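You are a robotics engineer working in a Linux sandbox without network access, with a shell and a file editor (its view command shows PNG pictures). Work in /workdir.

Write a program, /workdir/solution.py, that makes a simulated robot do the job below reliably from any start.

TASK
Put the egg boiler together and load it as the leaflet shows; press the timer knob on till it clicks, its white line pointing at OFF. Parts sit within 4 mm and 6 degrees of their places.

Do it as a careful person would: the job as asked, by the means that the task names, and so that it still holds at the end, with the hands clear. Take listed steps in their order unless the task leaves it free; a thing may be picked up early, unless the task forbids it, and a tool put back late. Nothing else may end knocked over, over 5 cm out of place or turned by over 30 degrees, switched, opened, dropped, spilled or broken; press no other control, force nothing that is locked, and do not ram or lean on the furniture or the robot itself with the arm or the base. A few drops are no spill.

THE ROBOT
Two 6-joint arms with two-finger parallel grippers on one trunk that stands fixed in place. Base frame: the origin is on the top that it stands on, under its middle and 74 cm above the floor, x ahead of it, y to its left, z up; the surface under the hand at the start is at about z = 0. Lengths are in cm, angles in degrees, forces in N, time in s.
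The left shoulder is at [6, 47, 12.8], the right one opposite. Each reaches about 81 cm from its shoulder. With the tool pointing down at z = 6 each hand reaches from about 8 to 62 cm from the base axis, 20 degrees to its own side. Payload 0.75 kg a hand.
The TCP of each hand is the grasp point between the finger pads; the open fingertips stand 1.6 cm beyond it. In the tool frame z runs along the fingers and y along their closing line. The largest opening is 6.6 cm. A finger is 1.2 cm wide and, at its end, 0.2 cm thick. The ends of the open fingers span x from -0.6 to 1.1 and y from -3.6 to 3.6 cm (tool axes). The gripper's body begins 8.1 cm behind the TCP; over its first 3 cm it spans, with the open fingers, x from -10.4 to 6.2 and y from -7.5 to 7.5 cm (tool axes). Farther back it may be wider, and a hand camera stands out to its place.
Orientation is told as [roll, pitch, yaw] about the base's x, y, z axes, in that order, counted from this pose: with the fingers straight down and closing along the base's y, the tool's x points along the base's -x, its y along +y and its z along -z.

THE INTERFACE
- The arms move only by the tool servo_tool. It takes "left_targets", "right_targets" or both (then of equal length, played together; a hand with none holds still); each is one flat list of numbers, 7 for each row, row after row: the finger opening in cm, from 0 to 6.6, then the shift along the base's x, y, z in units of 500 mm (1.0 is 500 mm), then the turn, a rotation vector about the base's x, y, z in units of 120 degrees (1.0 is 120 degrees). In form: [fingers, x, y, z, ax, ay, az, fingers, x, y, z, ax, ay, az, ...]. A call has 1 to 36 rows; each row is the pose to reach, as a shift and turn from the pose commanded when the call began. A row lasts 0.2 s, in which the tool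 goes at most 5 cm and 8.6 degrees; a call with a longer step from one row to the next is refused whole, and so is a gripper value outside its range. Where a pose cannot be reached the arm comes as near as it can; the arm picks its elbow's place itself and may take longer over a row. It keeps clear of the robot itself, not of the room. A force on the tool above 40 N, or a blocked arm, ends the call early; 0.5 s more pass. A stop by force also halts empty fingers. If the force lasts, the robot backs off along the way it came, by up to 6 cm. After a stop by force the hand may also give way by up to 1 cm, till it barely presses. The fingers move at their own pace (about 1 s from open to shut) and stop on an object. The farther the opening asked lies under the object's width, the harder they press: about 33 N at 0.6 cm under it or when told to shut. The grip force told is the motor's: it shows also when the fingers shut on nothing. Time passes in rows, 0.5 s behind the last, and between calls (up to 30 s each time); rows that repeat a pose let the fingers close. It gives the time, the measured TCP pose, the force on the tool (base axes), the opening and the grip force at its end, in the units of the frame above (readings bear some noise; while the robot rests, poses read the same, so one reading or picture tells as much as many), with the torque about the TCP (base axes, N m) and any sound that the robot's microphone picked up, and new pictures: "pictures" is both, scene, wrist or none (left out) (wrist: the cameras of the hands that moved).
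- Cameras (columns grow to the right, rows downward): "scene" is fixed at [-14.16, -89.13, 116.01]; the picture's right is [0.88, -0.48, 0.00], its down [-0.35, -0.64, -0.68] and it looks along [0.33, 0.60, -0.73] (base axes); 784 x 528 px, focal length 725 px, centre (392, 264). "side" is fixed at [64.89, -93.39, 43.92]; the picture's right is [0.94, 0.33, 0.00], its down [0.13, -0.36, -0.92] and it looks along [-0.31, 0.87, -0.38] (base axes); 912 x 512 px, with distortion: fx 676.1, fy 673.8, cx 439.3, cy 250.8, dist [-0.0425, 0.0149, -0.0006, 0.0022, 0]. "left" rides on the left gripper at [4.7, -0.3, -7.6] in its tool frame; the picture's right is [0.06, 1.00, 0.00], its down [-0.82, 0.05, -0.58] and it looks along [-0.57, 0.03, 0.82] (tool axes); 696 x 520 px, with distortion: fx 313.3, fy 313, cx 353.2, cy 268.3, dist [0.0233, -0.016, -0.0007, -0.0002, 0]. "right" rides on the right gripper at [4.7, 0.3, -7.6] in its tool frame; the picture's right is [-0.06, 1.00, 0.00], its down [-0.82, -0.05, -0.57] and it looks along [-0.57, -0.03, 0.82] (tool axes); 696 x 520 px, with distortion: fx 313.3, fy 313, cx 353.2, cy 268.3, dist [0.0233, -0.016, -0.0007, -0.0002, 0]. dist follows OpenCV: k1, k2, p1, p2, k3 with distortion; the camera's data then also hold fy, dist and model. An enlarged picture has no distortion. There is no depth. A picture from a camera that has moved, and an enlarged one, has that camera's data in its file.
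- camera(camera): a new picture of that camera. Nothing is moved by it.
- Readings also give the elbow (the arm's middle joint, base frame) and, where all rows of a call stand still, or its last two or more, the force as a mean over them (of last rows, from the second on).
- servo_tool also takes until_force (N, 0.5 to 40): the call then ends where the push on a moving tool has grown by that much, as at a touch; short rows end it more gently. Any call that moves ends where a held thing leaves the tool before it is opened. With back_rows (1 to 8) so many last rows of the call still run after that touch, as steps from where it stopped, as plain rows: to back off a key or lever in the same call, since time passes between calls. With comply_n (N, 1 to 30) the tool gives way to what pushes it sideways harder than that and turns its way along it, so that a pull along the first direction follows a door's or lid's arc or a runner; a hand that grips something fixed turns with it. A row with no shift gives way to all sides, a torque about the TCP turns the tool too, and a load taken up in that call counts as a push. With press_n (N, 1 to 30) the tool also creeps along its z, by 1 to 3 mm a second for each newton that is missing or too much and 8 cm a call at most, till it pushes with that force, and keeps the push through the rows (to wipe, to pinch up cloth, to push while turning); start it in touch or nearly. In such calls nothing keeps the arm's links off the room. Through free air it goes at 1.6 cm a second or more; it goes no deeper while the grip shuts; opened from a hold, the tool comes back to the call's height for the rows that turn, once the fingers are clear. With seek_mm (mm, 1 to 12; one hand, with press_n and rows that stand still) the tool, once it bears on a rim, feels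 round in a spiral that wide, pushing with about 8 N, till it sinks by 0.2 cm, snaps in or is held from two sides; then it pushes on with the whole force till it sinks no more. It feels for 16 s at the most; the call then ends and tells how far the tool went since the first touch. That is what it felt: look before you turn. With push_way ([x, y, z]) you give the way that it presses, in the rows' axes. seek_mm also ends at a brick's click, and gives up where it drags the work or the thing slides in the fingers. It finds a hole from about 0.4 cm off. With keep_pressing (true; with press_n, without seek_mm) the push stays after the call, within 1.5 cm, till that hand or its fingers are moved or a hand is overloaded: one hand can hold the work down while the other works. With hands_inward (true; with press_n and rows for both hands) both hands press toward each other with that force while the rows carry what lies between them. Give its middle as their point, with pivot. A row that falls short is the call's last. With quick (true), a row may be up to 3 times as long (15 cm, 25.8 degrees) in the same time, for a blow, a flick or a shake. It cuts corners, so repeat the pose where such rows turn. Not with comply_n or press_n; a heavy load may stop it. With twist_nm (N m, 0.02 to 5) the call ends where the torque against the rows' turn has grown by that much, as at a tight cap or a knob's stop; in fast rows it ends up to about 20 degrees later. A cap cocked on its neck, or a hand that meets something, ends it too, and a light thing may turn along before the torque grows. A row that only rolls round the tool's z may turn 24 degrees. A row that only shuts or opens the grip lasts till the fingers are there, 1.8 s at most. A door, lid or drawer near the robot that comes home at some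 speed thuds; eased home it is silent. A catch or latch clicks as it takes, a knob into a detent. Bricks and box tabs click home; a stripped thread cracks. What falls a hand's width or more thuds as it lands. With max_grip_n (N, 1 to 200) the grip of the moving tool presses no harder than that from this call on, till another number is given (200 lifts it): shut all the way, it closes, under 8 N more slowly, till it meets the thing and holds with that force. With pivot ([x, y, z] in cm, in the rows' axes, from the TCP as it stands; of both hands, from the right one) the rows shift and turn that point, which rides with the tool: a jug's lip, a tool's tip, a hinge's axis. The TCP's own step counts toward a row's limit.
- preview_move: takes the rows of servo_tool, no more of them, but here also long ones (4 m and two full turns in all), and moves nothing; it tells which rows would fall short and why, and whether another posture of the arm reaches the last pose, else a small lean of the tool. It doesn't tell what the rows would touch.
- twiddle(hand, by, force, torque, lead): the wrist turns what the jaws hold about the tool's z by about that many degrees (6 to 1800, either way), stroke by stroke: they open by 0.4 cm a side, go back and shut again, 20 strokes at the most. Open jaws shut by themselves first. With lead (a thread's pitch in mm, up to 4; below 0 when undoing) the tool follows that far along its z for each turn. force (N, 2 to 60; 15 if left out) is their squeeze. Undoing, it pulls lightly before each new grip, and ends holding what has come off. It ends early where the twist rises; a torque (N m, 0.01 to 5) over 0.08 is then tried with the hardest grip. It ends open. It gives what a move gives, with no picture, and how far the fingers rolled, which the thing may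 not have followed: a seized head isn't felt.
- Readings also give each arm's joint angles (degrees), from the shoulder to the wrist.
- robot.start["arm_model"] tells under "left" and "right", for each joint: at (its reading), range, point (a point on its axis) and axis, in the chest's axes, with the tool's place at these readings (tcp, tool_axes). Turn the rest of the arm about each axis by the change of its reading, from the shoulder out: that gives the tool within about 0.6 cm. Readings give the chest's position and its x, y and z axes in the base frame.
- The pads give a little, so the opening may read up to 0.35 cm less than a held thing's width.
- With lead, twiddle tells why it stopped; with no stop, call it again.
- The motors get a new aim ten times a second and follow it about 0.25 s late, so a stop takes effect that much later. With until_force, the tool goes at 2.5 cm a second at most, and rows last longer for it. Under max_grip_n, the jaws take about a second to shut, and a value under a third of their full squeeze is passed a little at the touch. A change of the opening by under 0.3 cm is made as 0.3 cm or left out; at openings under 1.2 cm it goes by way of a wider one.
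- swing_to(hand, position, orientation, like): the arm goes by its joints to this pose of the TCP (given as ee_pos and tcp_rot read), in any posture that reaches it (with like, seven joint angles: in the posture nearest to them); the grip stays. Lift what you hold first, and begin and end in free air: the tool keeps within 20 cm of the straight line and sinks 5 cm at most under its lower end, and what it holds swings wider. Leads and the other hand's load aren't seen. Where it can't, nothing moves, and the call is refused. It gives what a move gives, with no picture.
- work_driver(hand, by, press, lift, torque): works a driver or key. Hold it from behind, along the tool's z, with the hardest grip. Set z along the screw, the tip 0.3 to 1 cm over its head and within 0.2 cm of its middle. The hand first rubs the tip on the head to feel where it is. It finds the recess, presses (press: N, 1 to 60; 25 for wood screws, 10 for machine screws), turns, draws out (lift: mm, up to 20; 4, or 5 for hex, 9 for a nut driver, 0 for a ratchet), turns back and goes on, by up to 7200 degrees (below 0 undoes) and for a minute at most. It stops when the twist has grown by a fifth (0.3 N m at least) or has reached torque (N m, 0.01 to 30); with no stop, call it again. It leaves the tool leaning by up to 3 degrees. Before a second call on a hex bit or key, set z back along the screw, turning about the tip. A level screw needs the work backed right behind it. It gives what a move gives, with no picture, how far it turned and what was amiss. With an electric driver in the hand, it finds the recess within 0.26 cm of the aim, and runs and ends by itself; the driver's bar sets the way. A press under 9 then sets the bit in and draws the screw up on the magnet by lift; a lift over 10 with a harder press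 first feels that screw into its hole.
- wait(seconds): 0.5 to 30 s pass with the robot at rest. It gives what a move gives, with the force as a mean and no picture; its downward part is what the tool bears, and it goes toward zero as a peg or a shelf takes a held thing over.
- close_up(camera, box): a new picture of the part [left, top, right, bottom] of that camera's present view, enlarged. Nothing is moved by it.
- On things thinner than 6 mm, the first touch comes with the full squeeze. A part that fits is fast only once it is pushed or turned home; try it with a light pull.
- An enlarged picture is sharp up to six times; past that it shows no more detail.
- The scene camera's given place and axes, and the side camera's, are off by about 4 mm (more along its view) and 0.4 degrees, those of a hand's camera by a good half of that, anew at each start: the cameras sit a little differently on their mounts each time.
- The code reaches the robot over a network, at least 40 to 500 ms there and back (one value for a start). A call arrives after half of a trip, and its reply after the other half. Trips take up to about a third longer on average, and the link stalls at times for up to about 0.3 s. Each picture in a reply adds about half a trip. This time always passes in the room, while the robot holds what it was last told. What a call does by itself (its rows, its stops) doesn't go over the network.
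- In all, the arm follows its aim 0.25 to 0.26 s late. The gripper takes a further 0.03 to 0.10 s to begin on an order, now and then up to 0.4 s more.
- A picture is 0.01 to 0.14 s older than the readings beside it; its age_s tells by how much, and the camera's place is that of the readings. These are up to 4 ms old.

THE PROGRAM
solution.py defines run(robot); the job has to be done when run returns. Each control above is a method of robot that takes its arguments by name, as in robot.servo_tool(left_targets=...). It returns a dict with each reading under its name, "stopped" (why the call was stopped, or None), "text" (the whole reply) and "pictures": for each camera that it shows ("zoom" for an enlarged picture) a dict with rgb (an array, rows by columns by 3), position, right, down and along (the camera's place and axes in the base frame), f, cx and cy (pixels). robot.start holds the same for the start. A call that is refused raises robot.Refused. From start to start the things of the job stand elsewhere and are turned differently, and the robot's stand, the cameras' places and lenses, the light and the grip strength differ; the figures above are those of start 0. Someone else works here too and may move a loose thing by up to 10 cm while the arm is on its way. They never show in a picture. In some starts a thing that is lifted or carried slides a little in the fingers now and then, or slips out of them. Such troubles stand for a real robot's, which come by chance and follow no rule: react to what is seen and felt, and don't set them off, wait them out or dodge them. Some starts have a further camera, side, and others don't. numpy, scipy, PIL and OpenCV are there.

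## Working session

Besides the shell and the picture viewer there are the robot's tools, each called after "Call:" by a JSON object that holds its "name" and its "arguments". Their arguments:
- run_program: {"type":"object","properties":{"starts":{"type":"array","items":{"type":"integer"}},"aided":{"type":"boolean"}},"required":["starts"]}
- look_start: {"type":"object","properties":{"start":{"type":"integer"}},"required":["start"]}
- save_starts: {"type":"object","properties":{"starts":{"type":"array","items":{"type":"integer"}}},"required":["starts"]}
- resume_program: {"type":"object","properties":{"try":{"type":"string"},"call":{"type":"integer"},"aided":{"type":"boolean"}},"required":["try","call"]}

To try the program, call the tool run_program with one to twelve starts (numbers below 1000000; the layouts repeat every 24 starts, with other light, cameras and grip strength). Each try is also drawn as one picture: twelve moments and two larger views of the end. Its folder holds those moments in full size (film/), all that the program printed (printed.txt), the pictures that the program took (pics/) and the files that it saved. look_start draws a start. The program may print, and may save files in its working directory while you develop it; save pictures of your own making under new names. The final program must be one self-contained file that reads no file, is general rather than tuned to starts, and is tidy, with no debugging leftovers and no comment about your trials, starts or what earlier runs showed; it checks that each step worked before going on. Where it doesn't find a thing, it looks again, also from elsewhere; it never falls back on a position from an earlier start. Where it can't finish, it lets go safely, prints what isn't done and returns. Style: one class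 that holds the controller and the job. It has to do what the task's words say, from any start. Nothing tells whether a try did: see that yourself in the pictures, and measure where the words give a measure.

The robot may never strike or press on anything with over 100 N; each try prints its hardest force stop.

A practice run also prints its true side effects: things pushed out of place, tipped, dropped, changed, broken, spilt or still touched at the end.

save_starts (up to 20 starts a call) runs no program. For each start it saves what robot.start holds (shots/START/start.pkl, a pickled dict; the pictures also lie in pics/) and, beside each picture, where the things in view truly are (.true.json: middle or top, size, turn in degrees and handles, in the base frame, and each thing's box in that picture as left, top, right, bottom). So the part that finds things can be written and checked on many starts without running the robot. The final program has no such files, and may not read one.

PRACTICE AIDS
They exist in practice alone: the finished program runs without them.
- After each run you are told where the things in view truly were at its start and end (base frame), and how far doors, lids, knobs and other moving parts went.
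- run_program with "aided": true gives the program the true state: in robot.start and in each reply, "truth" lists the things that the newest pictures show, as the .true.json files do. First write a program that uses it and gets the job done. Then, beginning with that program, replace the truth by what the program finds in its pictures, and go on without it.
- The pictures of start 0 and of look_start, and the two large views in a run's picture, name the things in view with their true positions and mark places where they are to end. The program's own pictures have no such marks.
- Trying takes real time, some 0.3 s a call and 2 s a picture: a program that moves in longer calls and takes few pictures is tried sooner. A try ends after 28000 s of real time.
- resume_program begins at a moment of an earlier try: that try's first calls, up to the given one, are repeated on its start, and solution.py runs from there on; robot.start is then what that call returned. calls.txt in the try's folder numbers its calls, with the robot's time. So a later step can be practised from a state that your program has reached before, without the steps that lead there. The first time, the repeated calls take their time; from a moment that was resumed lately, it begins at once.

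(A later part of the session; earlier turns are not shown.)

```bash
cd /workdir; sed -n 1,420p core.py
```

```text
"""Assemble and load the egg boiler as its leaflet shows.

Every part has a model of its shape. Its outline is fitted to the cameras' pictures in one Kalman
filter that also learns the arms' joint offsets and the cameras' mounts. Grasps are chosen by reach
and clearance, and each part is looked at again once it has been let go.
Lengths are in cm and angles in radians unless they are written with DEG.
"""
import heapq
import re
from collections import Counter, namedtuple
from functools import lru_cache, partial

import cv2
import numpy as np
from scipy.spatial import ConvexHull
from scipy.spatial.transform import Rotation

DEG = np.pi / 180
HANDS = ("left", "right")
JOINT_AXES = (2, 1, 1, 2, 1, 2)


# ---------------------------------------------------------------- rigid motions (4 x 4, stackable)

def rigid(shift=(0, 0, 0), turn=(0, 0, 0)):
    shift, turn = np.broadcast_arrays(np.asarray(shift, float), np.asarray(turn, float))
    T = np.zeros(shift.shape[:-1] + (4, 4))
    T[..., :3, :3] = Rotation.from_rotvec(turn.reshape(-1, 3).copy()).as_matrix().reshape(T[..., :3, :3].shape)
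    T[..., :3, 3], T[..., 3, 3] = shift, 1
    return T


def about(axis, angle):
    return rigid(turn=np.multiply.outer(angle, np.eye(3)[axis]))


def along(axis, length):
    return rigid(np.multiply.outer(length, np.eye(3)[axis]))


def turn_of(T):
    return Rotation.from_matrix(T[..., :3, :3].reshape(-1, 3, 3)).as_rotvec().reshape(T.shape[:-2] + (3,))


def moved(T, points):
    return points @ T[..., :3, :3].swapaxes(-1, -2) + T[..., None, :3, 3]


def lean_of(T):
    return np.arctan2(norm(T[..., :2, 2]), T[..., 2, 2])


def adjoint(T):
    """Turns a twist (turn, shift) in the frame T into one in T's parent."""
    R = T[:3, :3]
    return np.block([[R, 0 * R], [np.cross(T[:3, 3], R.T).T, R]])


def norm(vectors):
    return np.linalg.norm(vectors, axis=-1)


def unit(vectors):
    return vectors / (norm(vectors)[..., None] + 1e-12)


inv = np.linalg.inv


# ---------------------------------------------------------------- shapes

# Weights on the log of (red, green, blue, the least of them, the most) that rise where a picture
# passes onto a thing of that colour.
COLOURS = {"red": (1, -1, 0, 0, 0), "yellow": (.5, .5, -1, 0, 0), "white": (.3, -.6, .3, 1, -.55),
           "black": (-.4, -.35, -.25, 0, 0), "steel": (-.1, -.5, 1, 0, 0), "haze": (0, 0, 1, 0, 0)}
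WEIGHTS = np.array(list(COLOURS.values()))
WHITE = list(COLOURS).index("white")
CELL = 0.025


def channels(rgb):
    return np.log(np.dstack([rgb, rgb.min(-1), rgb.max(-1)]) + 12)


def band(r0, r1, z0, z1):
    return [(r0, z0), (r1, z0), (r1, z1), (r0, z1)]


def solid(profile, colour=None, at=(0, 0), half=(0, 0), kind="opaque", lowest=-9, key=False):
    """An (r, z) profile swept round a point, or round a rectangle with the half sides `half`.

    It holds a distance table and samples of its edges with the normals of the faces that meet there.
    kind is opaque, clear, hole (cuts the solids before it) or mark (an outline without a body).
    Edges under `lowest` are left out. A key solid is one that shows how its part is turned.
    """
    profile, at, half = np.array(profile, float), np.array(at, float), np.array(half, float)
    count = 96 if profile[:, 0].max() > 3 else 48
    angle = np.arange(count + 1) * 2 * np.pi / count
    facet = np.c_[np.cos(angle), np.sin(angle)]
    out = unit(facet[1:] + facet[:-1])
    core = at + np.sign(out) * half
    rim, rim_out = core, out
    if half.any():
        for side in facet[:-1:count // 4].round():
            across = np.array([-side[1], side[0]])
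            offsets = np.linspace(-1, 1, 30)[:, None] * across * half
            rim, rim_out = np.r_[rim, at + side * half + offsets], np.r_[rim_out, side + 0 * offsets]
    step = np.roll(profile, -1, 0) - profile
    normal = unit(np.c_[step[:, 1], -step[:, 0]])

    def swept(rz, directions, origin=0):
        return np.c_[origin + rz[0] * directions, np.full(len(directions), rz[1])]

    edges = []
    for i, corner in enumerate(profile):
        if corner[0] > 0 and (kind != "hole" or corner[0] == profile[:, 0].min()):
            edges.append((swept(corner, rim_out, rim), swept(normal[i - 1], rim_out), swept(normal[i], rim_out)))
        if normal[i, 0] > 0.05 and kind != "hole":
            pieces = int(norm(step[i]) / 0.25) + 1
            edges += [(swept(corner + (k + 0.5) / pieces * step[i], out, core), swept(normal[i], facet[:-1]),
                       swept(normal[i], facet[1:])) for k in range(pieces)]
    edges = np.concatenate(edges, axis=1)
    low = np.array([-3, profile[:, 1].min() - 3])
    filled = np.zeros(((profile.max(0) + 3 - low) / CELL).astype(int)[::-1], np.uint8)
    for mirror in (1, -1):
        cv2.fillPoly(filled, [((profile * (mirror, 1) - low) / CELL).round().astype(np.int32)], 1)
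    table = CELL * (cv2.distanceTransform(1 - filled, cv2.DIST_L2, 0) - cv2.distanceTransform(filled, cv2.DIST_L2, 0))
    colour = list(COLOURS).index(colour) if colour else -1
    return {"colour": colour, "kind": kind, "key": key, "at": at, "half": half, "low": low, "table": table,
            "bore": profile[:, 0].min(), "edges": edges[:, edges[0, :, 2] > lowest]}


def distance(body, points):
    """From points to a solid, negative inside; a hole has its bore for an inside. True up to 3 cm."""
    r = norm(np.maximum(np.abs(points[..., :2] - body["at"]) - body["half"], 0))
    if body["kind"] == "hole":
        return r - body["bore"]
    rows, columns = body["table"].shape
    return body["table"][np.clip((points[..., 2] - body["low"][1]) / CELL + 0.5, 0, rows - 1).astype(int),
                         np.minimum((r - body["low"][0]) / CELL + 0.5, columns - 1).astype(int)]


def shape(solids, circles, turns=1, **more):
    """A part: its solids, the (radius, height, colour, sign) circles by which it is first spotted,
    and how many of its turns about z look alike (0: all of them)."""
    points = np.concatenate([s["edges"][0] for s in solids])
    hull = points[ConvexHull(points).vertices]
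    hull = hull[np.unique((hull / 0.8).round(), axis=0, return_index=True)[1]]
    middle = (points.min(0) + points.max(0)) / 2
    return {"solids": solids, "circles": circles, "turns": turns, "hull": hull, "middle": middle,
            "radius": norm(points - middle).max(), **more}


def holes(places, bore, colour):
    return [solid(band(bore, bore + 1, 0, .4), colour, place, kind="hole", key=True) for place in places]


def post(top, colour=None):
    return solid([(0, .4), (.5, .4), (.5, top - 1.3), (.8, top - 1.3), (.8, top), (0, top)], colour)


EGG_HOLES = [(3.1, 3.1), (3.1, -3.1), (-3.1, -3.1), (-3.1, 3.1)]
CUP_HOLES = [(0, 4.1), (0, -4.1)]
EGG = [(2.15 * np.sin(a) * (1 + .11 * np.cos(a)), -2.85 * np.cos(a)) for a in np.linspace(0, np.pi, 33)]
# Directions spread evenly over the sphere, among which an egg's axis is sought.
AXES = np.array([(np.sqrt(1 - z * z) * np.cos(2.39996 * i), np.sqrt(1 - z * z) * np.sin(2.39996 * i), z)
                 for i, z in enumerate(np.linspace(-1, 1, 4000))])

# Origins lie under the middle of each part, an egg's at its middle. The base's x points at OFF.
SHAPES = {
    "base": shape([
        solid([(6.67, 6.2), (8.35, 6.2), (8.35, 7), (7.65, 7), (7.65, 7.8), (7.45, 7.8), (7.45, 7), (6.67, 7)], "black"),
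        solid(band(4.78, 5.25, 4, 4.37), "black"),
        solid([(0, 0), (8.28, 0), (8.28, 6.1), (6.9, 6.1), (6.9, 3.95), (0, 3.95)]),
        solid(band(0, 1.8, 0, 3.1), "black", (9.5, 0), (2.15, 1.65), lowest=.2, key=True)],
        [(8.35, 6.6, "black", 1), (6.67, 6.4, "black", -1), (4.78, 3.4, "black", -1)]),
    "knob": shape([solid([(0, 0), (1.4, 0), (1.365, 1.78), (0, 1.78)], "red"),
                   solid(band(0, .02, 1.78, 1.8), "white", (.66, 0), (.67, .11), "mark", key=True)],
                  [(1.4, 1.1, "red", 1)]),
    "dish": shape([solid(band(0, 4.6, 1.56, 1.6), "steel", kind="mark"),
                   solid([(0, 0), (4.6, 0), (4.6, 1.5), (4.5, 1.5), (4.5, .1), (0, .1)])], [(4.6, 1.6, "steel", 1)], 0),
    "egg rack": shape([solid(band(0, 7.27, 0, .4), "red"), *holes(EGG_HOLES, 1.74, "red"), post(5.2, "red")],
                      [(7.2, .3, "red", 1)], 4),
    "egg": shape([solid(EGG, "white")], [(2.3, 2.4, "white", 1)], 0),
    "ring": shape([solid([(7.9, 0), (8.15, 0), (8.15, 6), (7.65, 6), (7.65, 6.8), (7.45, 6.8), (7.45, 6), (6.7, 6),
                          (6.7, 5.7), (7.9, 5.7)], "haze", kind="clear")],
                  [(6.7, 5.8, "haze", -1), (8.15, 5.8, "haze", 1)], 0),
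    "cup rack": shape([solid(band(0, 7.24, 0, .4), "white"), *holes(CUP_HOLES, 2.34, "white"), post(4.6)],
                      [(7.2, .3, "white", 1)], 2),
    "cup": shape([solid(band(0, 2.8, 1.3, 2.8), "yellow"),
                  solid([(0, 0), (1.5, 0), (2.1, .6), (2.1, 1.3), (0, 1.3)], "yellow", lowest=.9)],
                 [(2.8, 2.1, "yellow", 1)], 0),
    "lid": shape([solid([(0, 0), (8.15, 0), (8.15, 2.6), (7, 4.6), (3.8, 6.1), (0, 6.12)], "haze", kind="clear"),
                  solid([(0, 6.12), (.9, 6.12), (.9, 7.15), (1.5, 7.15), (1.5, 8.32), (0, 8.4)], "black")],
                 [(1.5, 7.7, "black", 1), (8.15, 1.5, "haze", 1)], 0),
}
PARTS = ["base", "knob", "dish", "egg rack", "egg 1", "egg 2", "egg 3", "egg 4", "ring", "cup rack",
         "cup 1", "cup 2", "lid"]
PROBES = [(0, 0), (0, 0), (.15, .15), (-.15, -.15), (.15, -.15), (-.15, .15)]  # offsets for a part that catches
BOARD = 0.8
SWELL = 0.5
Setback = RuntimeError  # a step did not work; the job recovers and tries again


def kind_of(name):
    return name.rstrip(" 1234")


def parts_of(kind):
    return [name for name in PARTS if kind_of(name) == kind]


def other_of(hand):
    return HANDS[hand == "left"]


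# The gripper in its tool frame, as convex blocks; the fingers' y counts from their pads.
FINGER = [[(x, y, 1.6) for x in (-.08, .9) for y in (0, .17)]
          + [(-2, .5, -3), (2.4, .5, -3), (-1.9, 2.8, -3), (1.9, 2.8, -3)],
          [(x, y, z) for x, z in ((-2, -3), (2.3, -2.6), (3.1, -3.3), (3.1, -4.6), (-2.6, -4.3), (-2, -7.5), (2, -7.5))
           for y in (.5, 2.9)]]
TIP = np.array([.41, 0, 1.6])
BODY = [[(x, y, z) for x in xs for y in (-wide, wide) for z in zs] for xs, wide, zs in (
    ((-2.3, 2.3), 7.5, (-7.2, -10.2)), ((2.3, 6.2), 1.2, (-6.6, -8.9)), ((-10.8, -3), 2.8, (-9.2, -14)),
    ((-3.5, 3.2), 3.2, (-10, -22)))]


def gripper_blocks(opening):
    return [(np.array(block) + (0, opening / 2, 0)) * (1, side, 1) for block in FINGER for side in (1, -1)] + [
        np.array(block, float) for block in BODY]


@lru_cache
def gripper_cloud(opening):
    """Points on the gripper's edges; the two fingertips come first."""
    lines = [np.linspace(block[a], block[b], int(norm(block[a] - block[b]) / (.5 if i < 2 else 1.3)) + 2)
             for i, block in enumerate(gripper_blocks(opening))
             for a, b in {tuple(sorted(face[[k, k - 1]])) for face in ConvexHull(block).simplices for k in range(3)}]
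    return np.unique(np.concatenate(lines).round(1), axis=0)


# How each kind is gripped: at (r, z), with the fingertips `reach` beyond that and, given room, `deeper`
# still; the width there, the openings to come and to go with, the squeeze (N), the most that the tool may
# lean (degrees), the heights over its seat from which the part comes down and at which it enters, and
# how far it is carried in a row.
Grip = namedtuple("Grip", "r z reach deeper width come go force lean above enters pace")
GRIPS = {
    "knob": Grip(0, 1.2, .5, .2, 2.8, 4, 3.5, 200, 45, 3, 1.2, 3),
    "dish": Grip(4.55, 1.35, .35, .5, .1, 2.5, .6, 200, 20, 5, .9, 3),
    "egg rack": Grip(0, 4.55, .5, .7, 1.6, 6.6, 4, 200, 45, 3.5, 1.3, 3),
    "egg": Grip(0, -.3, .8, .6, 4.3, 6.5, 5.4, 14, 55, 4, .9, 1.2),
    "ring": Grip(7.42, 5.85, .8, .6, 1.45, 4, 2.8, 200, 35, 7, 1.3, 3),
    "cup rack": Grip(0, 3.95, .5, .7, 1.6, 6.6, 4, 200, 50, 3.5, 1.3, 3),
    "cup": Grip(0, 2.15, .4, .3, 5.6, 6.6, 6.6, 12, 45, 3.5, 1.4, 2),
    "lid": Grip(0, 7.75, .5, .6, 3, 6.6, 5, 200, 55, 6, 1.3, 3),
}

# What each kind rests on in the end, and where.
SEATS = {"knob": ("base", [(10.83, 0, 3.02)]), "dish": ("base", [(0, 0, 4)]), "egg rack": ("base", [(0, 0, 7)]),
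         "egg": ("egg rack", [(*hole, 2.2) for hole in EGG_HOLES]), "ring": ("base", [(0, 0, 7)]),
         "cup rack": ("ring", [(0, 0, 6)]), "cup": ("cup rack", [(*hole, -.9) for hole in CUP_HOLES]),
         "lid": ("ring", [(0, 0, 6)])}


class EggBoilerJob:
    """The controller of both arms and the job that they do."""

    def __init__(self, robot):
        self.robot = robot
        model = robot.start["arm_model"]
        self.shoulder = {h: np.add(model[h]["point"][1], robot.start["chest position"]) for h in HANDS}
        joints = np.array([model["left"]["point"][j] for j in (1, 3, 5)] + [model["left"]["tcp"]])
        self.links = norm(np.diff(joints, axis=0))
        self.limits = DEG * np.array([(-170, 170), (-90, 78), (22, 163), (-168, 168), (16, 121), (-168, 168)])
        self.sag, self.play = DEG * np.array([(0, -1.1, -.6, 0, 0, 0), (.3, .7, .4, .12, .12, .3)])
        self.stiffness = np.array([4300, 26500, 22700, 1040, 3710, 1040])  # N cm for each radian
        self.slack = {h: np.zeros(6) for h in HANDS}
        self.opening = {h: 6.6 for h in HANDS}
        self.begun, self.done, self.gaps, self.surveys, self.tried = set(), set(), {}, 0, []
        self.tries, self.clicked, self.hand, self.source = Counter(), False, "left", None
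        self.reading = robot.start
        self.joints = {h: self.read_joints(h) for h in HANDS}
        self.lens = {name: robot.start["pictures"][name] for name in HANDS + ("scene",)}

        # The filter: six errors (turn, shift) for each frame, and for each arm's joint offsets.
        frames = list(HANDS) + [c + " camera" for c in self.lens] + PARTS
        self.slot = {n: slice(6 * i, 6 * i + 6) for i, n in enumerate(frames + [h + " joints" for h in HANDS])}
        self.cov = np.eye(6 * len(self.slot))
        self.offset = {h: np.zeros(6) for h in HANDS}
        self.parent, self.local, self.votes = {}, {}, {}
        for hand in HANDS:
            self.put(hand, rigid(), None, .2 * DEG, .1)
            self.cov[self.slot[hand + " joints"], self.slot[hand + " joints"]] = np.diag(
                (DEG * np.array([2, 1, 1.2, 3.5, 2, 3.5])) ** 2)
        for name, lens in self.lens.items():
            T = rigid(lens["position"])
            T[:3, :3] = np.transpose([lens["right"], lens["down"], lens["along"]])
            self.put(name + " camera", rigid(T[:3, 3], turn_of(T)), name if name in HANDS else None, .4 * DEG, .4)

    # ------------------------------------------------------------ kinematics

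    def chain(self, hand, q):
        """The frames of the six joints and of the tool, for angles (heading, upper arm's lean, elbow,
        forearm's roll, wrist's bend, tool's roll)."""
        upper, fore, tool = self.links
        frames = [rigid(self.shoulder[hand])]
        for i, (axis, length) in enumerate(zip(JOINT_AXES, (0, upper, 0, fore, 0, tool))):
            frames.append(frames[-1] @ about(axis, q[..., i]) @ along(2, length))
        return frames

    def angles(self, hand, T, least=0):
        """Joint angles for tool poses, with the wrist bent forward and the elbow up and bent by `least` or more."""
        upper, fore, tool = self.links
        wrist = T[..., :3, 3] - tool * T[..., :3, 2] - self.shoulder[hand]
        span = norm(wrist)
        heading = np.arctan2(wrist[..., 1], wrist[..., 0])
        elbow = np.arccos(np.clip((span ** 2 - upper ** 2 - fore ** 2) / (2 * upper * fore), -1, np.cos(least)))
        lean = np.arccos(wrist[..., 2] / span) - np.arctan2(fore * np.sin(elbow), upper + fore * np.cos(elbow))
        R = inv(about(2, heading) @ about(1, lean + elbow)) @ T
        return np.stack([heading, lean, elbow, np.arctan2(R[..., 1, 2], R[..., 0, 2]),
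                         np.arccos(np.clip(R[..., 2, 2], -1, 1)), np.arctan2(R[..., 2, 1], -R[..., 2, 0])], -1)

    def read_joints(self, hand):
        turn = Rotation.from_euler("xyz", self.reading[hand + "_tcp_rot"], degrees=True).as_rotvec()
        return self.angles(hand, rigid(self.reading[hand + "_ee_pos"], turn) @ about(1, np.pi))

    def solve(self, hand, T):
        """The joint readings at which the tool truly stands at T. The elbow never straightens, or it might flip."""
        return self.angles(hand, T @ inv(self.local[hand]), 19 * DEG) - self.offset[hand]

    def strain(self, hand, T, roughly=False):
        """How awkward poses are for the arm; infinite where it cannot take them. Those that it needs to
        take only roughly may lie beyond its reach."""
        q = self.solve(hand, T)
        room = np.minimum(q - self.limits[:, 0], self.limits[:, 1] - q)
        cost = np.maximum(1 - room / (DEG * np.array([20, 10, 20, 20, 15, 20])), 0) ** 2 @ (1, 1, 2, 1, 1, 1)
        allowed = (room > 0) | roughly & (np.arange(6) == 2) & (q < np.pi / 2)
        return np.where(allowed.all(-1), cost + .05 * (q[..., [3, 5]] ** 2).sum(-1), np.inf)

    # ------------------------------------------------------------ the filter

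    def pose(self, name):
        if name in HANDS:
            return self.chain(name, self.joints[name] + self.offset[name])[-1] @ self.local[name]
        return self.pose(self.parent[name]) @ self.local[name] if self.parent[name] else self.local[name]

    def twists(self, name):
        """How each of the filter's errors moves that frame."""
        S = self.twists(self.parent[name]) if self.parent[name] else np.zeros((6, len(self.cov)))
        S[:, self.slot[name]] = adjoint(self.pose(name))
        if name in HANDS:
            frames = self.chain(name, self.joints[name] + self.offset[name])
            S[:, self.slot[name + " joints"]] = np.transpose(
                [adjoint(T)[:, axis] for T, axis in zip(frames, JOINT_AXES)])
        return S

    def put(self, name, T, parent, turn, shift, pivot=(0, 0, 0)):
        """Set a frame anew, unsure by `turn` about `pivot` and by `shift`, in its own axes."""
        self.parent[name], self.local[name] = parent, inv(self.pose(parent)) @ T if parent else T
        self.cov[self.slot[name]] = self.cov[:, self.slot[name]] = 0
        self.loosen(name, turn, shift, pivot)

    def loosen(self, name, turn, shift, pivot=(0, 0, 0)):
        spread = adjoint(rigid(pivot)) * np.r_[np.broadcast_to(turn, 3), np.broadcast_to(shift, 3)]
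        self.cov[self.slot[name], self.slot[name]] += spread @ spread.T

    def nudge(self, change):
        for name, T in self.local.items():
            self.local[name] = T @ rigid(change[self.slot[name]][3:], change[self.slot[name]][:3])
        for hand in HANDS:
            self.offset[hand] = self.offset[hand] + change[self.slot[hand + " joints"]]

    def snapshot(self):
        return tuple(part.copy() for part in (self.parent, self.local, self.offset, self.votes, self.cov))

    def restore(self, state):
        self.parent, self.local, self.offset, self.votes, self.cov = (part.copy() for part in state)

    def known(self):
        """The parts whose poses are known, with those of all that they rest on."""
        names = []
        for name in PARTS:
            if name in self.local and self.parent[name] in (None, *HANDS, *names):
                names.append(name)
        return names

    def carried(self, name):
        return name in HANDS or bool(self.parent[name]) and self.carried(self.parent[name])

    def forget(self, name):
        self.local.pop(name, None)
        self.votes.pop(name, None)

    def middle(self, name):
        return moved(self.pose(name), SHAPES[kind_of(name)]["middle"][None])[0]

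    # ------------------------------------------------------------ seeing

    def project(self, view, points):
        """Pixels and depths of points in the base frame."""
        seen = moved(inv(self.pose(view["frame"])), points)
        depth = np.maximum(seen[..., 2], .1)
        return seen[..., :2] / depth[..., None] * view["f"] + (view["cx"] - .5, view["cy"] - .5), depth

    def picture(self, camera, points=None, margin=1.5):
        """A picture enlarged round these points, or of the whole view; None if they lie outside it."""
        size = np.array(self.lens[camera]["rgb"].shape[1::-1])
        low, high = np.zeros(2), size
        if points is not None:
            pixels, depth = self.project({**self.lens[camera], "frame": camera + " camera"}, points)
            pad = margin * self.lens[camera]["f"] / depth.mean()
            low, high = np.maximum(pixels.min(0) - pad, 0), np.minimum(pixels.max(0) + pad, size)
            if (high - low < pad).any():
                return None
            half = size / 2 * max(((high - low) / size).max(), 1 / 5)
            centre = np.clip((low + high) / 2, half, size - half)
            low, high = centre - half, centre + half
        reply = self.robot.close_up(camera=camera, box=[int(round(c)) for c in (*low, *high)])
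        self.listen(reply)
        shot = reply["pictures"]["zoom"]
```

```bash
cd /workdir; sed -n 420,860p core.py
```

```text
        shot = reply["pictures"]["zoom"]
        return {"frame": camera + " camera", "f": shot["f"], "cx": shot["cx"], "cy": shot["cy"], "size": size,
                "image": cv2.GaussianBlur(shot["rgb"].astype(np.float32), (0, 0), 1)}

    @staticmethod
    def sample(image, pixels):
        pixels = pixels.astype(np.float32)
        return cv2.remap(image, pixels[..., 0], pixels[..., 1], cv2.INTER_LINEAR, borderMode=cv2.BORDER_REPLICATE)

    def in_view(self, view, points):
        """Which points lie in the picture and behind neither gripper."""
        pixels, depth = self.project(view, points)
        free = (pixels > 4).all(-1) & (pixels < view["size"] - 5).all(-1) & (depth > 1)
        for hand in HANDS:
            to_tool = inv(self.pose(hand))
            eye, ends = (to_tool @ self.pose(view["frame"]))[:3, 3], moved(to_tool, points[free])
            blocks = gripper_blocks(self.reading[hand + "_gripper_width"])
            hidden = np.zeros(len(ends), bool)
            for block in blocks[:4] if view["frame"].startswith(hand) else blocks:
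                planes = ConvexHull(block).equations
                gap, rate = .15 - planes[:, 3] - planes[:, :3] @ eye, (ends - eye) @ planes[:, :3].T + 1e-9
                hidden |= (np.where(rate < 0, gap / rate, 0).max(1, initial=0)
                           < np.where(rate > 0, gap / rate, 1).min(1, initial=1))
            free[free] = ~hidden
        return free

    def outline(self, view, name, T, spacing=5, others=True):
        """The part's outline as it would show at T: its points, their normals and (key flag, colour, 0)."""
        eye = (inv(T) @ self.pose(view["frame"]))[:3, 3]
        found = []
        for body in SHAPES[kind_of(name)]["solids"]:
            if body["colour"] >= 0:
                points, one, two = body["edges"]
                a, b = ((eye - points) * one).sum(1), ((eye - points) * two).sum(1)
                keep = np.nonzero(a * b < 0)[0]
                cells = self.project(view, moved(T, points[keep]))[0] // spacing
                keep = keep[np.unique(cells @ (1e5, 1), return_index=True)[1]]
                normals = unit(np.abs(b[keep, None]) * one[keep] + np.abs(a[keep, None]) * two[keep])
                found.append(np.stack([points[keep], normals, 0 * normals + (body["key"], body["colour"], 0)]))
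        edge = np.concatenate(found, axis=1)
        edge = edge[:, self.in_view(view, moved(T, edge[0]))]
        # Drop what a solid hides, a clear one from close by, and what has its own colour for a background.
        start = moved(T, edge[0] + .1 * edge[1])
        ray = unit(self.pose(view["frame"])[:3, 3] - start)
        keep = np.ones(len(start), bool)
        for other in [name] + [n for n in self.known() if others and n != name]:
            model, to_part = SHAPES[kind_of(other)], inv(T if other == name else self.pose(other))
            origin, way = moved(to_part, start), ray @ to_part[:3, :3].T
            nearest = ((model["middle"] - origin) * way).sum(1)
            near = np.nonzero(keep & (norm(origin + nearest[:, None] * way - model["middle"]) < model["radius"]))[0]
            steps = nearest[near, None] + np.arange(model["radius"], -model["radius"], -.03 * spacing)
            trace = origin[near, None] + steps[..., None] * way[near, None]
            hit = np.zeros(steps.shape, int)
            for body in model["solids"]:
                if body["kind"] != "mark":
                    inside, alike = distance(body, trace) < 0, edge[2, near, 1:2] == body["colour"]
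                    if body["kind"] == "clear" and other != name:
                        alike = edge[2, near, 1:2] == WHITE
                        inside &= (np.abs(steps) < 1.5) & (alike | (steps > 0))
                    hit = np.where(inside, (1 + alike) * (body["kind"] != "hole"), hit)
            first = np.arange(len(near)), (hit > 0).argmax(1)
            keep[near] = (hit[first] == 0) | (hit[first] == 1) & (steps[first] < .3)
        return edge[:, keep]

    def trace(self, view, T, edge):
        """An outline in the picture: pixels, outward directions, and how a twist moves it outward."""
        points, camera = moved(T, edge[0]), self.pose(view["frame"])
        pixels, depth = self.project(view, points)
        out = unit(edge[1] @ T[:3, :3].T @ camera[:3, :2])
        slope = np.c_[out * view["f"], -(out * (pixels - (view["cx"], view["cy"]))).sum(1)] / depth[:, None]
        slope = slope @ camera[:3, :3].T
        return pixels, out, np.c_[np.cross(points, slope), slope]

    def best_shift(self, view, pixels, out, edge, window):
        """The shift of an outline within the window that best parts its colours, and its score."""
        step = max(1.5, window / 12)
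        grid = np.mgrid[-window:window + .1:step, -window:window + .1:step].reshape(2, -1, 1).transpose(1, 2, 0)
        inner, outer = (channels(self.sample(view["image"], pixels + grid + side * (step + 1) * out)) for side in (-1, 1))
        score = np.clip(((inner - outer) * WEIGHTS[edge[2, :, 1].astype(int)]).sum(2), -.1, .25).mean(1) / .25
        best = (score - .03 * norm(grid[:, 0]) / window).argmax()
        return grid[best, 0], score[best]

    def edges(self, view, pixels, out, edge, reach, shaded=False):
        """The likeliest edge across each outline point, and its strength from 0 to 1. In the hand's
        shade, white may be darker than its background."""
        steps = np.arange(-reach - 2, reach + 2.1, .5)
        line = pixels[:, None] + steps[:, None] * out[:, None]
        rgb = sum(self.sample(view["image"], line + side * out[:, None, ::-1] * (1, -1)) for side in (-2, 0, 2)) / 3
        feature = (channels(rgb) * WEIGHTS[edge[2, :, 1:2].astype(int)]).sum(2)
        drop, change, steps = (feature[:, :-4] - feature[:, 4:]) / 2, norm(rgb[:, :-4] - rgb[:, 4:]), steps[2:-2]
        if shaded:
            drop = np.maximum(drop, (edge[2, :, 1:2] == WHITE) * .4 * change / (norm(rgb[:, 2:-2]) + 20))
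        before, here, after = change[:, :-2], change[:, 1:-1], change[:, 2:]
        drop = np.where((here > before) & (here >= after), np.maximum(drop[:, 1:-1] - .006, 0), 0)
        best = (drop / (drop + .08) * np.exp(-(steps[1:-1] / reach) ** 2)).argmax(1)
        at = np.arange(len(pixels)), best
        fine = np.clip((before[at] - after[at]) / np.minimum(before[at] - 2 * here[at] + after[at], -1e-6), -1, 1)
        return pixels + (steps[best + 1] + fine / 4)[:, None] * out, drop[at] / (drop[at] + .015)

    def fit(self, view, name, keys=True, fixed=None):
        """Update the filter from the part's outline, with or without its key solids, or from a fixed one.
        Gives the share of it that the picture bears out, or None if too little of it is in view."""
        def outline():
            whole = self.outline(view, name, self.pose(name)) if fixed is None else fixed
            return whole[:, whole[2, :, 0] <= keys]

        edge, change = outline(), np.zeros(len(self.cov))
        if edge.shape[1] < 12:
            return None
        prior = inv(self.cov)
        S = self.twists(name) - self.twists(view["frame"])
        pixels, out, slope = self.trace(view, self.pose(name), edge)
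        doubt = np.sqrt(np.einsum("ij,jk,ik->i", slope, S @ self.cov @ S.T, slope)).max()
        depth = self.project(view, moved(self.pose(name), edge[0]))[1].mean()
        scale = view["f"] / depth
        shift, _ = self.best_shift(view, pixels, out, edge, min(3 * doubt + 3, (5 if name == "base" else 3) * scale))
        noise, swell = np.hypot(.5, .02 * scale), 0
        for turn, reach in enumerate(np.geomspace(np.clip(doubt, 4, max(4, .8 * scale)), 2 + noise, 6)):
            if turn in (2, 4):
                edge = outline()
                if edge.shape[1] < 12:
                    return 0
            pixels, out, _ = self.trace(view, self.pose(name), edge)
            target, strength = self.edges(view, pixels + shift * (turn == 0), out, edge, reach, depth < 20)
            S = self.twists(name) - self.twists(view["frame"])
            miss = ((pixels + shift * (turn == 0) - target) * out).sum(1) - swell
            for _ in range(3):
                weight = strength / (1 + (miss / max(noise, reach / 3)) ** 2) ** 2 * min(1, 40 / len(miss)) / noise ** 2
                pixels, _, slope = self.trace(view, self.pose(name), edge)
                miss = ((pixels - target) * out).sum(1)
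                # Blur swells or shrinks a whole outline by part of a pixel; that is estimated along.
                share = weight / (weight.sum() + 1 / SWELL ** 2)
                weighed = (slope - share @ slope).T * weight
                information = prior + S.T @ (weighed @ slope) @ S
                step = np.linalg.solve(information, -prior @ change - S.T @ (weighed @ miss))
                self.nudge(step)
                change += step
                miss += slope @ (S @ step)
                swell = share @ miss
                miss -= swell
        self.cov = inv(information)
        self.cov = (self.cov + self.cov.T) / 2
        borne, key = strength / (1 + (miss / (2 * noise)) ** 4), edge[2, :, 0] > 0
        if name in self.votes:
            self.vote(view, name, target, out, weight)
        support = min(borne.mean(), borne[key].mean() + .15) if key.sum() > 8 else borne.mean()
        return support - max(change @ prior @ change - 25, 0) / 100

    def vote(self, view, name, pixels, out, weight):
        """Add up how badly each axis explains an egg's outline. One view leaves two axes open, which
        mirror each other; the sum over several views tells them apart."""
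        rays = (pixels - (view["cx"] - .5, view["cy"] - .5)) / view["f"]
        normals = unit(np.c_[out, -(out * rays).sum(1)]) @ self.pose(view["frame"])[:3, :3].T
        cosines = np.linspace(-1, 1, 101)
        extent = (np.c_[np.sqrt(1 - cosines ** 2), cosines] @ np.transpose(EGG)).max(1)
        gaps = np.interp(AXES @ normals.T, cosines, extent)
        gaps -= gaps @ (np.linalg.pinv(normals * np.sqrt(weight)[:, None]) * np.sqrt(weight)).T @ normals.T
        pixel = norm(self.middle(name) - self.pose(view["frame"])[:3, 3]) / view["f"]
        cost = np.log(1 + gaps ** 2 / (.02 ** 2 + pixel ** 2 / 4)) @ weight * 20 / (weight.sum() + 1e-9)
        self.votes[name] = self.votes[name] + cost

    def favoured(self, name):
        """Poses of an egg where it is, with its axes in the order of the votes."""
        x, y, z = AXES[np.argsort(self.votes[name])[:150]].T
        return rigid(self.pose(name)[:3, 3]) @ about(2, np.arctan2(y, x)) @ about(1, np.arccos(z))

    def point(self, name, T):
        self.put(name, T, self.parent[name], (.08, .08, .01), .7)

    def match(self, view, name, keys=True):
        """Fit the part. An egg is then turned to the axis that its views favour, if that is another."""
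        support, votes = self.fit(view, name, keys), self.votes.get(name)
        if support and name in self.votes and votes[AXES @ self.pose(name)[:3, 2] > .98].min() > votes.min() + 1:
            self.point(name, self.favoured(name)[0])
            support, self.votes[name] = self.fit(view, name), votes
        return support

    def unsettle(self, name, shift):
        """Allow for a part's having moved by about `shift`. What stands on the table or has been seen
        to sit right keeps its height, and but for an egg it stays flat."""
        model, egg = SHAPES[kind_of(name)], kind_of(name) == "egg"
        free = self.parent[name] in HANDS or (not self.parent[name] if egg else name in self.begun - self.done)
        self.loosen(name, np.array([free or egg, free or egg, model["turns"] > 0]) * shift / model["radius"],
                    np.array([1, 1, free or .1 * egg]) * shift, model["middle"])

    def track(self, view, name):
        """Fit a known part and, if that goes poorly, once more as if it had moved. The freer a fit, the more of
        it must be borne out. Gives that share: 0 if the part is not there, None if the view cannot tell."""
        before = best = self.snapshot()
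        seen = 0
        for shift in (0, .7):
            if seen < self.enough(name) + .15:
                self.restore(before)
                if shift and name in self.votes:
                    self.point(name, self.likeliest(view, name, self.favoured(name)[:150:4], .6)[0])
                self.unsettle(name, shift)
                S = adjoint(inv(self.pose(name)))[3:] @ (self.twists(name) - self.twists(view["frame"]))
                needed = max(seen, self.enough(name) - .07) + .175 * ((S @ self.cov @ S.T).diagonal().max() > .4)
                support = self.match(view, name)
                if support is None and not shift:
                    seen = None
                    break
                if support and support > needed:
                    seen, best = support, self.snapshot()
        self.restore(best)
        return seen

    @staticmethod
    def enough(name):
        return {"ring": .3, "lid": .3, "base": .4, "egg": .5}.get(kind_of(name), .5)

    def hull(self, *names):
        return np.concatenate([moved(self.pose(name), SHAPES[kind_of(name)]["hull"]) for name in names])

    def look(self, camera, *names):
        """Take a close picture of these parts and track them; tells of the last one."""
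        view = self.picture(camera, self.hull(*names))
        return view and [self.track(view, name) for name in names][-1]

    def discover(self, view, name):
        """Search a whole picture for the part, and make sure of it in a close one."""
        before = self.snapshot()
        if not self.find(view, name):
            return False
        turned = self.pose(name) @ about(2, np.arange(0, 360, 45) * DEG)
        close = self.picture(view["frame"].split()[0], moved(turned, SHAPES[kind_of(name)]["hull"]).reshape(-1, 3))
        spot = np.r_[self.pose(name)[:2, 3], self.level(name) if self.parent[name] else 0]
        self.restore(before)
        return self.find(close, name, [spot])

    def level(self, name):
        """How much higher the part rests on the boiler than on the table; 0 before its turn has come."""
        return self.places(name)[0][2] - self.lies(name)[0, 2, 3] if name in self.begun else 0

    def spots(self, view, name, level):
        """Free places at this level at which the picture shows the part's circles, the best first."""
        cell = .25
        ground = np.stack(np.meshgrid(np.arange(6, 68, cell), np.arange(-62, 62, cell), [level], indexing="ij"), -1)[:, :, 0]
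        score, circles = 0, SHAPES[kind_of(name)]["circles"]
        for radius, height, colour, sign in circles:
            points = ground + (0, 0, height + BOARD)
            feature = channels(self.sample(view["image"], self.project(view, points)[0])) @ COLOURS[colour]
            slope = np.array(np.gradient(cv2.GaussianBlur(feature, (0, 0), 1.2)))
            free = cv2.resize(self.in_view(view, points[::4, ::4].reshape(-1, 3)).astype(float).reshape(
                points[::4, ::4].shape[:2]), feature.shape[::-1]) > .9
            slope *= free / (np.hypot(*slope) + .02)
            cells = int(radius / cell) + 5
            offsets = np.mgrid[-cells:cells + 1, -cells:cells + 1] * cell
            span = np.hypot(*offsets) + 1e-9
            ring = np.exp(-((span - radius) / .35) ** 2)
            kernels = -sign * offsets / span * ring / ring.sum() / len(circles)
            score = score + sum(cv2.filter2D(s, -1, k, borderType=cv2.BORDER_CONSTANT) for s, k in zip(slope, kernels))
        peaks = (score == cv2.dilate(score, np.ones((11, 11)))) & (score > .15)
        if level:
            peaks &= norm(ground[..., :2] - self.places(name)[0][:2]) < 11
        for other in self.known():
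            if self.parent[other] not in HANDS and (kind_of(other) == kind_of(name) or not level):
                peaks &= norm(ground[..., :2] - self.middle(other)[:2]) > .55 * SHAPES[kind_of(other)]["radius"] + 1
        return list(ground[peaks][np.argsort(-score[peaks])][:4])

    def lies(self, name):
        """The ways in which a loose part may rest, as poses over a point of the table."""
        if kind_of(name) == "egg":
            lying = along(2, 2.3) @ about(2, np.arange(0, 360, 20) * DEG) @ about(1, 90 * DEG)
            return np.concatenate([along(2, [3, 4.2]), lying])
        return along(2, [0 if name == "base" else .7])

    def put_loose(self, name, T, level=0):
        """Enter a part that rests at about T, on the table or, higher up, on the boiler."""
        support = SEATS[kind_of(name)][0] if level else None
        if kind_of(name) == "egg":
            self.put(name, T, support, (.2, .2, .01), 1)
            self.votes[name] = (3. * (np.abs(AXES[:, 2] - .65) < .3) + 5 * (AXES[:, 2] < -.35)) * (not level)
        else:
            tilt, height = {"base": (.1, .03), "ring": (4, .4), "lid": (4, .4)}.get(
                name, (6, .6) if name in self.begun else (.5, .4))
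            self.put(name, T, support, (tilt * DEG, tilt * DEG, .15 if SHAPES[kind_of(name)]["turns"] else .01),
                     (2, 2, height))

    def likeliest(self, view, name, poses, slip):
        """These poses of the part, ordered by how well the picture shows it, or else its key solids,
        within `slip` cm of them."""
        scores, keyed = np.zeros(len(poses)), SHAPES[kind_of(name)]["turns"]
        for i, T in enumerate(poses):
            edge = self.outline(view, name, T, 8, others=False)
            edge = edge[:, edge[2, :, 0] > 0] if keyed else edge
            if edge.shape[1] > 2:
                scale = view["f"] / self.project(view, T[None, :3, 3])[1][0]
                pixels, out, _ = self.trace(view, T, edge)
                scores[i] = self.best_shift(view, pixels, out, edge, max(slip * scale, 1.5))[1]
                scores[i] = (scores[i] - .3) * len(pixels) if keyed else scores[i]
        return poses[np.argsort(-scores)]

    def find(self, view, name, spots=None):
        """Search a picture for a part whose place is not known. All over the picture its round body is
        sought; at given spots its turn is found too."""
        self.forget(name)
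        before, best = self.snapshot(), (self.enough(name) + (.1 if kind_of(name) == "egg" else .05), None)
        turns, closely = SHAPES[kind_of(name)]["turns"], spots is not None
        twins = [other for other in self.known() if kind_of(other) == kind_of(name)]
        if not closely:
            spots = [spot for level in {0, self.level(name)} for spot in self.spots(view, name, level)]
        for spot in spots:
            for T in self.likeliest(view, name, rigid(spot) @ self.lies(name), .6)[:2]:
                self.put_loose(name, T, spot[2])
                support = self.match(view, name, keys=False)
                if turns and closely and support:
                    T = self.likeliest(view, name, self.pose(name) @ about(2, np.arange(0, 360 / turns, 3) * DEG), .1)[0]
                    self.restore(before)
                    self.put_loose(name, T, spot[2])
                    support = self.fit(view, name)
                if (support and support > best[0] and self.shown(view, name, closely) > .7
                        and not any(norm(self.middle(name) - self.middle(twin)) < 3 for twin in twins)):
                    best = support, self.snapshot()
                self.restore(before)
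        if best[1]:
            self.restore(best[1])
        return bool(best[1])

    def shown(self, view, name, keys=True):
        """The share of the part's solids, of the key ones or of the others, that lies in the picture's free area."""
        groups = [[body["edges"][0, ::5] for body in SHAPES[kind_of(name)]["solids"] if body["key"] == key]
                  for key in {False, keys}]
        return min(self.in_view(view, moved(self.pose(name), np.concatenate(group))).mean() for group in groups if group)

    def find_fingers(self, hand):
        """Learn from the open fingertips how the camera sits on its hand."""
        eye, pieces = self.local[hand + " camera"][:3, 3], []
        for side in (1, -1):
            corners = np.array([(1.15, .74, .6), (.9, .17, 1.6), (.9, 0, 1.6), (-.08, 0, 1.6), (-.5, .115, .6)])
            corners = (corners + (0, self.reading[hand + "_gripper_width"] / 2, 0)) * (1, side, 1)
            for a, b in zip(corners[[0, 2, 3]], corners[[1, 3, 4]]):
                points = a + np.linspace(.15, .85, 10)[:, None] * (b - a)
                normals = unit(np.cross(b - a, points - eye))
                normals *= np.sign(normals @ (a - corners.mean(0)))[:, None]
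                pieces.append([points, normals, 0 * points + (0, list(COLOURS).index("black"), 0)])
        edge = np.concatenate(pieces, axis=1)
        view, before = self.picture(hand, moved(self.pose(hand), edge[0]), .8), self.snapshot()
        if self.fit(view, hand, fixed=edge) < .6:
            self.restore(before)
            return False
        return True

    # ------------------------------------------------------------ moving

    def listen(self, reply):
        """The knob snaps on, and pops when it comes off again."""
        for sound in re.findall("snap|click|pop", str(reply.get("heard"))):
            self.clicked = sound != "pop"

    def note(self, reply):
        """Take in a reply's readings. What the arm's model misses fades as the arm moves on."""
        self.reading = reply
        self.listen(reply)
        for hand in HANDS:
            q = self.read_joints(hand)
            travel = norm(q - self.joints[hand])
            self.joints[hand] = q
            if travel > .3 * DEG:
                kept = .9 * np.exp(-travel / (60 * DEG))
                self.local[hand] = rigid(kept * self.local[hand][:3, 3], kept * turn_of(self.local[hand]))
                self.cov[self.slot[hand]] *= kept
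                self.cov[:, self.slot[hand]] *= kept
                self.loosen(hand, .2 * DEG * np.sqrt(1 - kept ** 2), .1 * np.sqrt(1 - kept ** 2))

    def follow(self, hand, path, rest=1, **options):
        """Drive through joint readings, one a row. Each joint's aim leads it by its sag and its play,
        which makes up for weight and friction. Tells whether the arm got through."""
        last, slack, aims = self.joints[hand], self.slack[hand], []
        origin = last + slack
        for q in path:
            going = np.abs(q - last) > .04 * DEG
            slack, last = np.where(going, np.sign(q - last) * self.play, slack), np.where(going, q, last)
            aims.append(last + slack)
        poses = self.chain(hand, np.array([origin] + aims + aims[-1:] * rest) + self.sag)[-1]
        while len(poses) > 1:
            turns = turn_of(poses[1:37] @ inv(poses[0]))
            count = int(np.cumprod(norm(turns) < 150 * DEG).sum())
            rows = np.c_[np.full(count, self.opening[hand]), (poses[1:count + 1, :3, 3] - poses[0, :3, 3]) / 50,
                         turns[:count] / (120 * DEG)]
            self.note(self.robot.servo_tool(**{hand + "_targets": rows.ravel().tolist()}, **options))
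            poses = poses[count:]
            if self.reading["stopped"] or norm((self.chain(hand, self.joints[hand])[-1] - poses[0])[:3, 3]) > 4:
                self.slack[hand] = np.zeros(6)
                return False
        self.slack[hand] = np.clip(aims[-1] - self.joints[hand], -self.play, self.play)
        return True

    def paced(self, hand, waypoints, pace):
        """Rows along a line of joint waypoints, at most `pace` cm apart and eased at both ends."""
        line = np.concatenate([np.linspace(a, b, 12, endpoint=False) for a, b in zip(waypoints, waypoints[1:])]
                              + [waypoints[-1:]])
        poses = self.chain(hand, line)[-1]
        length = np.r_[0, np.cumsum(np.maximum.reduce([
            norm(np.diff(poses[:, :3, 3], axis=0)) / pace, norm(turn_of(poses[1:] @ inv(poses[:-1]))) / (7 * DEG),
            np.abs(np.diff(line, axis=0)).max(1) / (9 * DEG)]) + 1e-9)]
        count = int(length[-1]) + (3 if length[-1] > 1 else 1)
        speed = np.minimum(1, np.minimum(np.arange(1, count + 1), np.arange(count, 0, -1)) / 3 + .1)
        marks = np.cumsum(speed) / speed.sum() * length[-1]
        return np.transpose([np.interp(marks, length, column) for column in line.T])

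    def straight(self, hand, start, end):
        """Joint waypoints along a straight line of the tool."""
        share = np.linspace(0, 1, 7)[:, None]
        poses = rigid(turn=share * turn_of(end @ inv(start))) @ start
        poses[:, :3, 3] = start[:3, 3] + share * (end - start)[:3, 3]
        return self.solve(hand, poses)

    def viewpoint(self, hand, target, span, slant=0., swing=0.):
        """The tool pose that shows the target from `span` away in the part of the picture that the
        fingers leave free, as near as may be to this slant from upright and swing from the arm's heading."""
        heading = np.arctan2(*(target - self.shoulder[hand])[1::-1])
        slants, swings = (a.ravel() for a in np.meshgrid(np.arange(0, 76, 5) * DEG, np.arange(-90, 91, 15) * DEG))
        poses = (rigid(target) @ about(2, heading + swings) @ about(1, np.pi - slants) @ along(2, -span)
                 @ about(1, 15 * DEG) @ rigid(-self.local[hand + " camera"][:3, 3]))
        cost = self.strain(hand, poses) + 3 * np.abs(slants - slant) + np.abs(swings - swing)
        return poses[cost.argmin()]

    def clearance(self, points, ignore=()):
        """The distance from points to the nearest thing that stands on the table, up to 3 cm."""
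        x, y, z = np.moveaxis(points, -1, 0)
        gap = np.minimum(3, np.maximum(.8 * (55.5 + .72 * z - x), np.abs(y) - 30))  # the leaflet's room
        gap = np.minimum(gap, np.hypot(x, y) - 7)  # the trunk
        for shoulder in self.shoulder.values():
            span = norm(points[..., :2] - shoulder[:2])
            gap = np.minimum(gap, np.minimum(span - 4.5, np.maximum(span - 6.6, z - 8.2)))
        for name in self.known():
            model = SHAPES[kind_of(name)]
            if name not in ignore and not self.carried(name):
                near = norm(points - self.middle(name)) < model["radius"] + 3
                if near.any():
                    local, own = moved(inv(self.pose(name)), points[near]), 3
                    for body in model["solids"]:
                        if body["kind"] != "mark":
                            own = (np.maximum(own, -distance(body, local)) if body["kind"] == "hole"
                                   else np.minimum(own, distance(body, local)))
                    gap[near] = np.minimum(gap[near], own)
        return gap

    def room(self, poses, opening, ignore=()):
        """The gripper's clearance at these tool poses. Only its fingertips may come near the boards."""
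```

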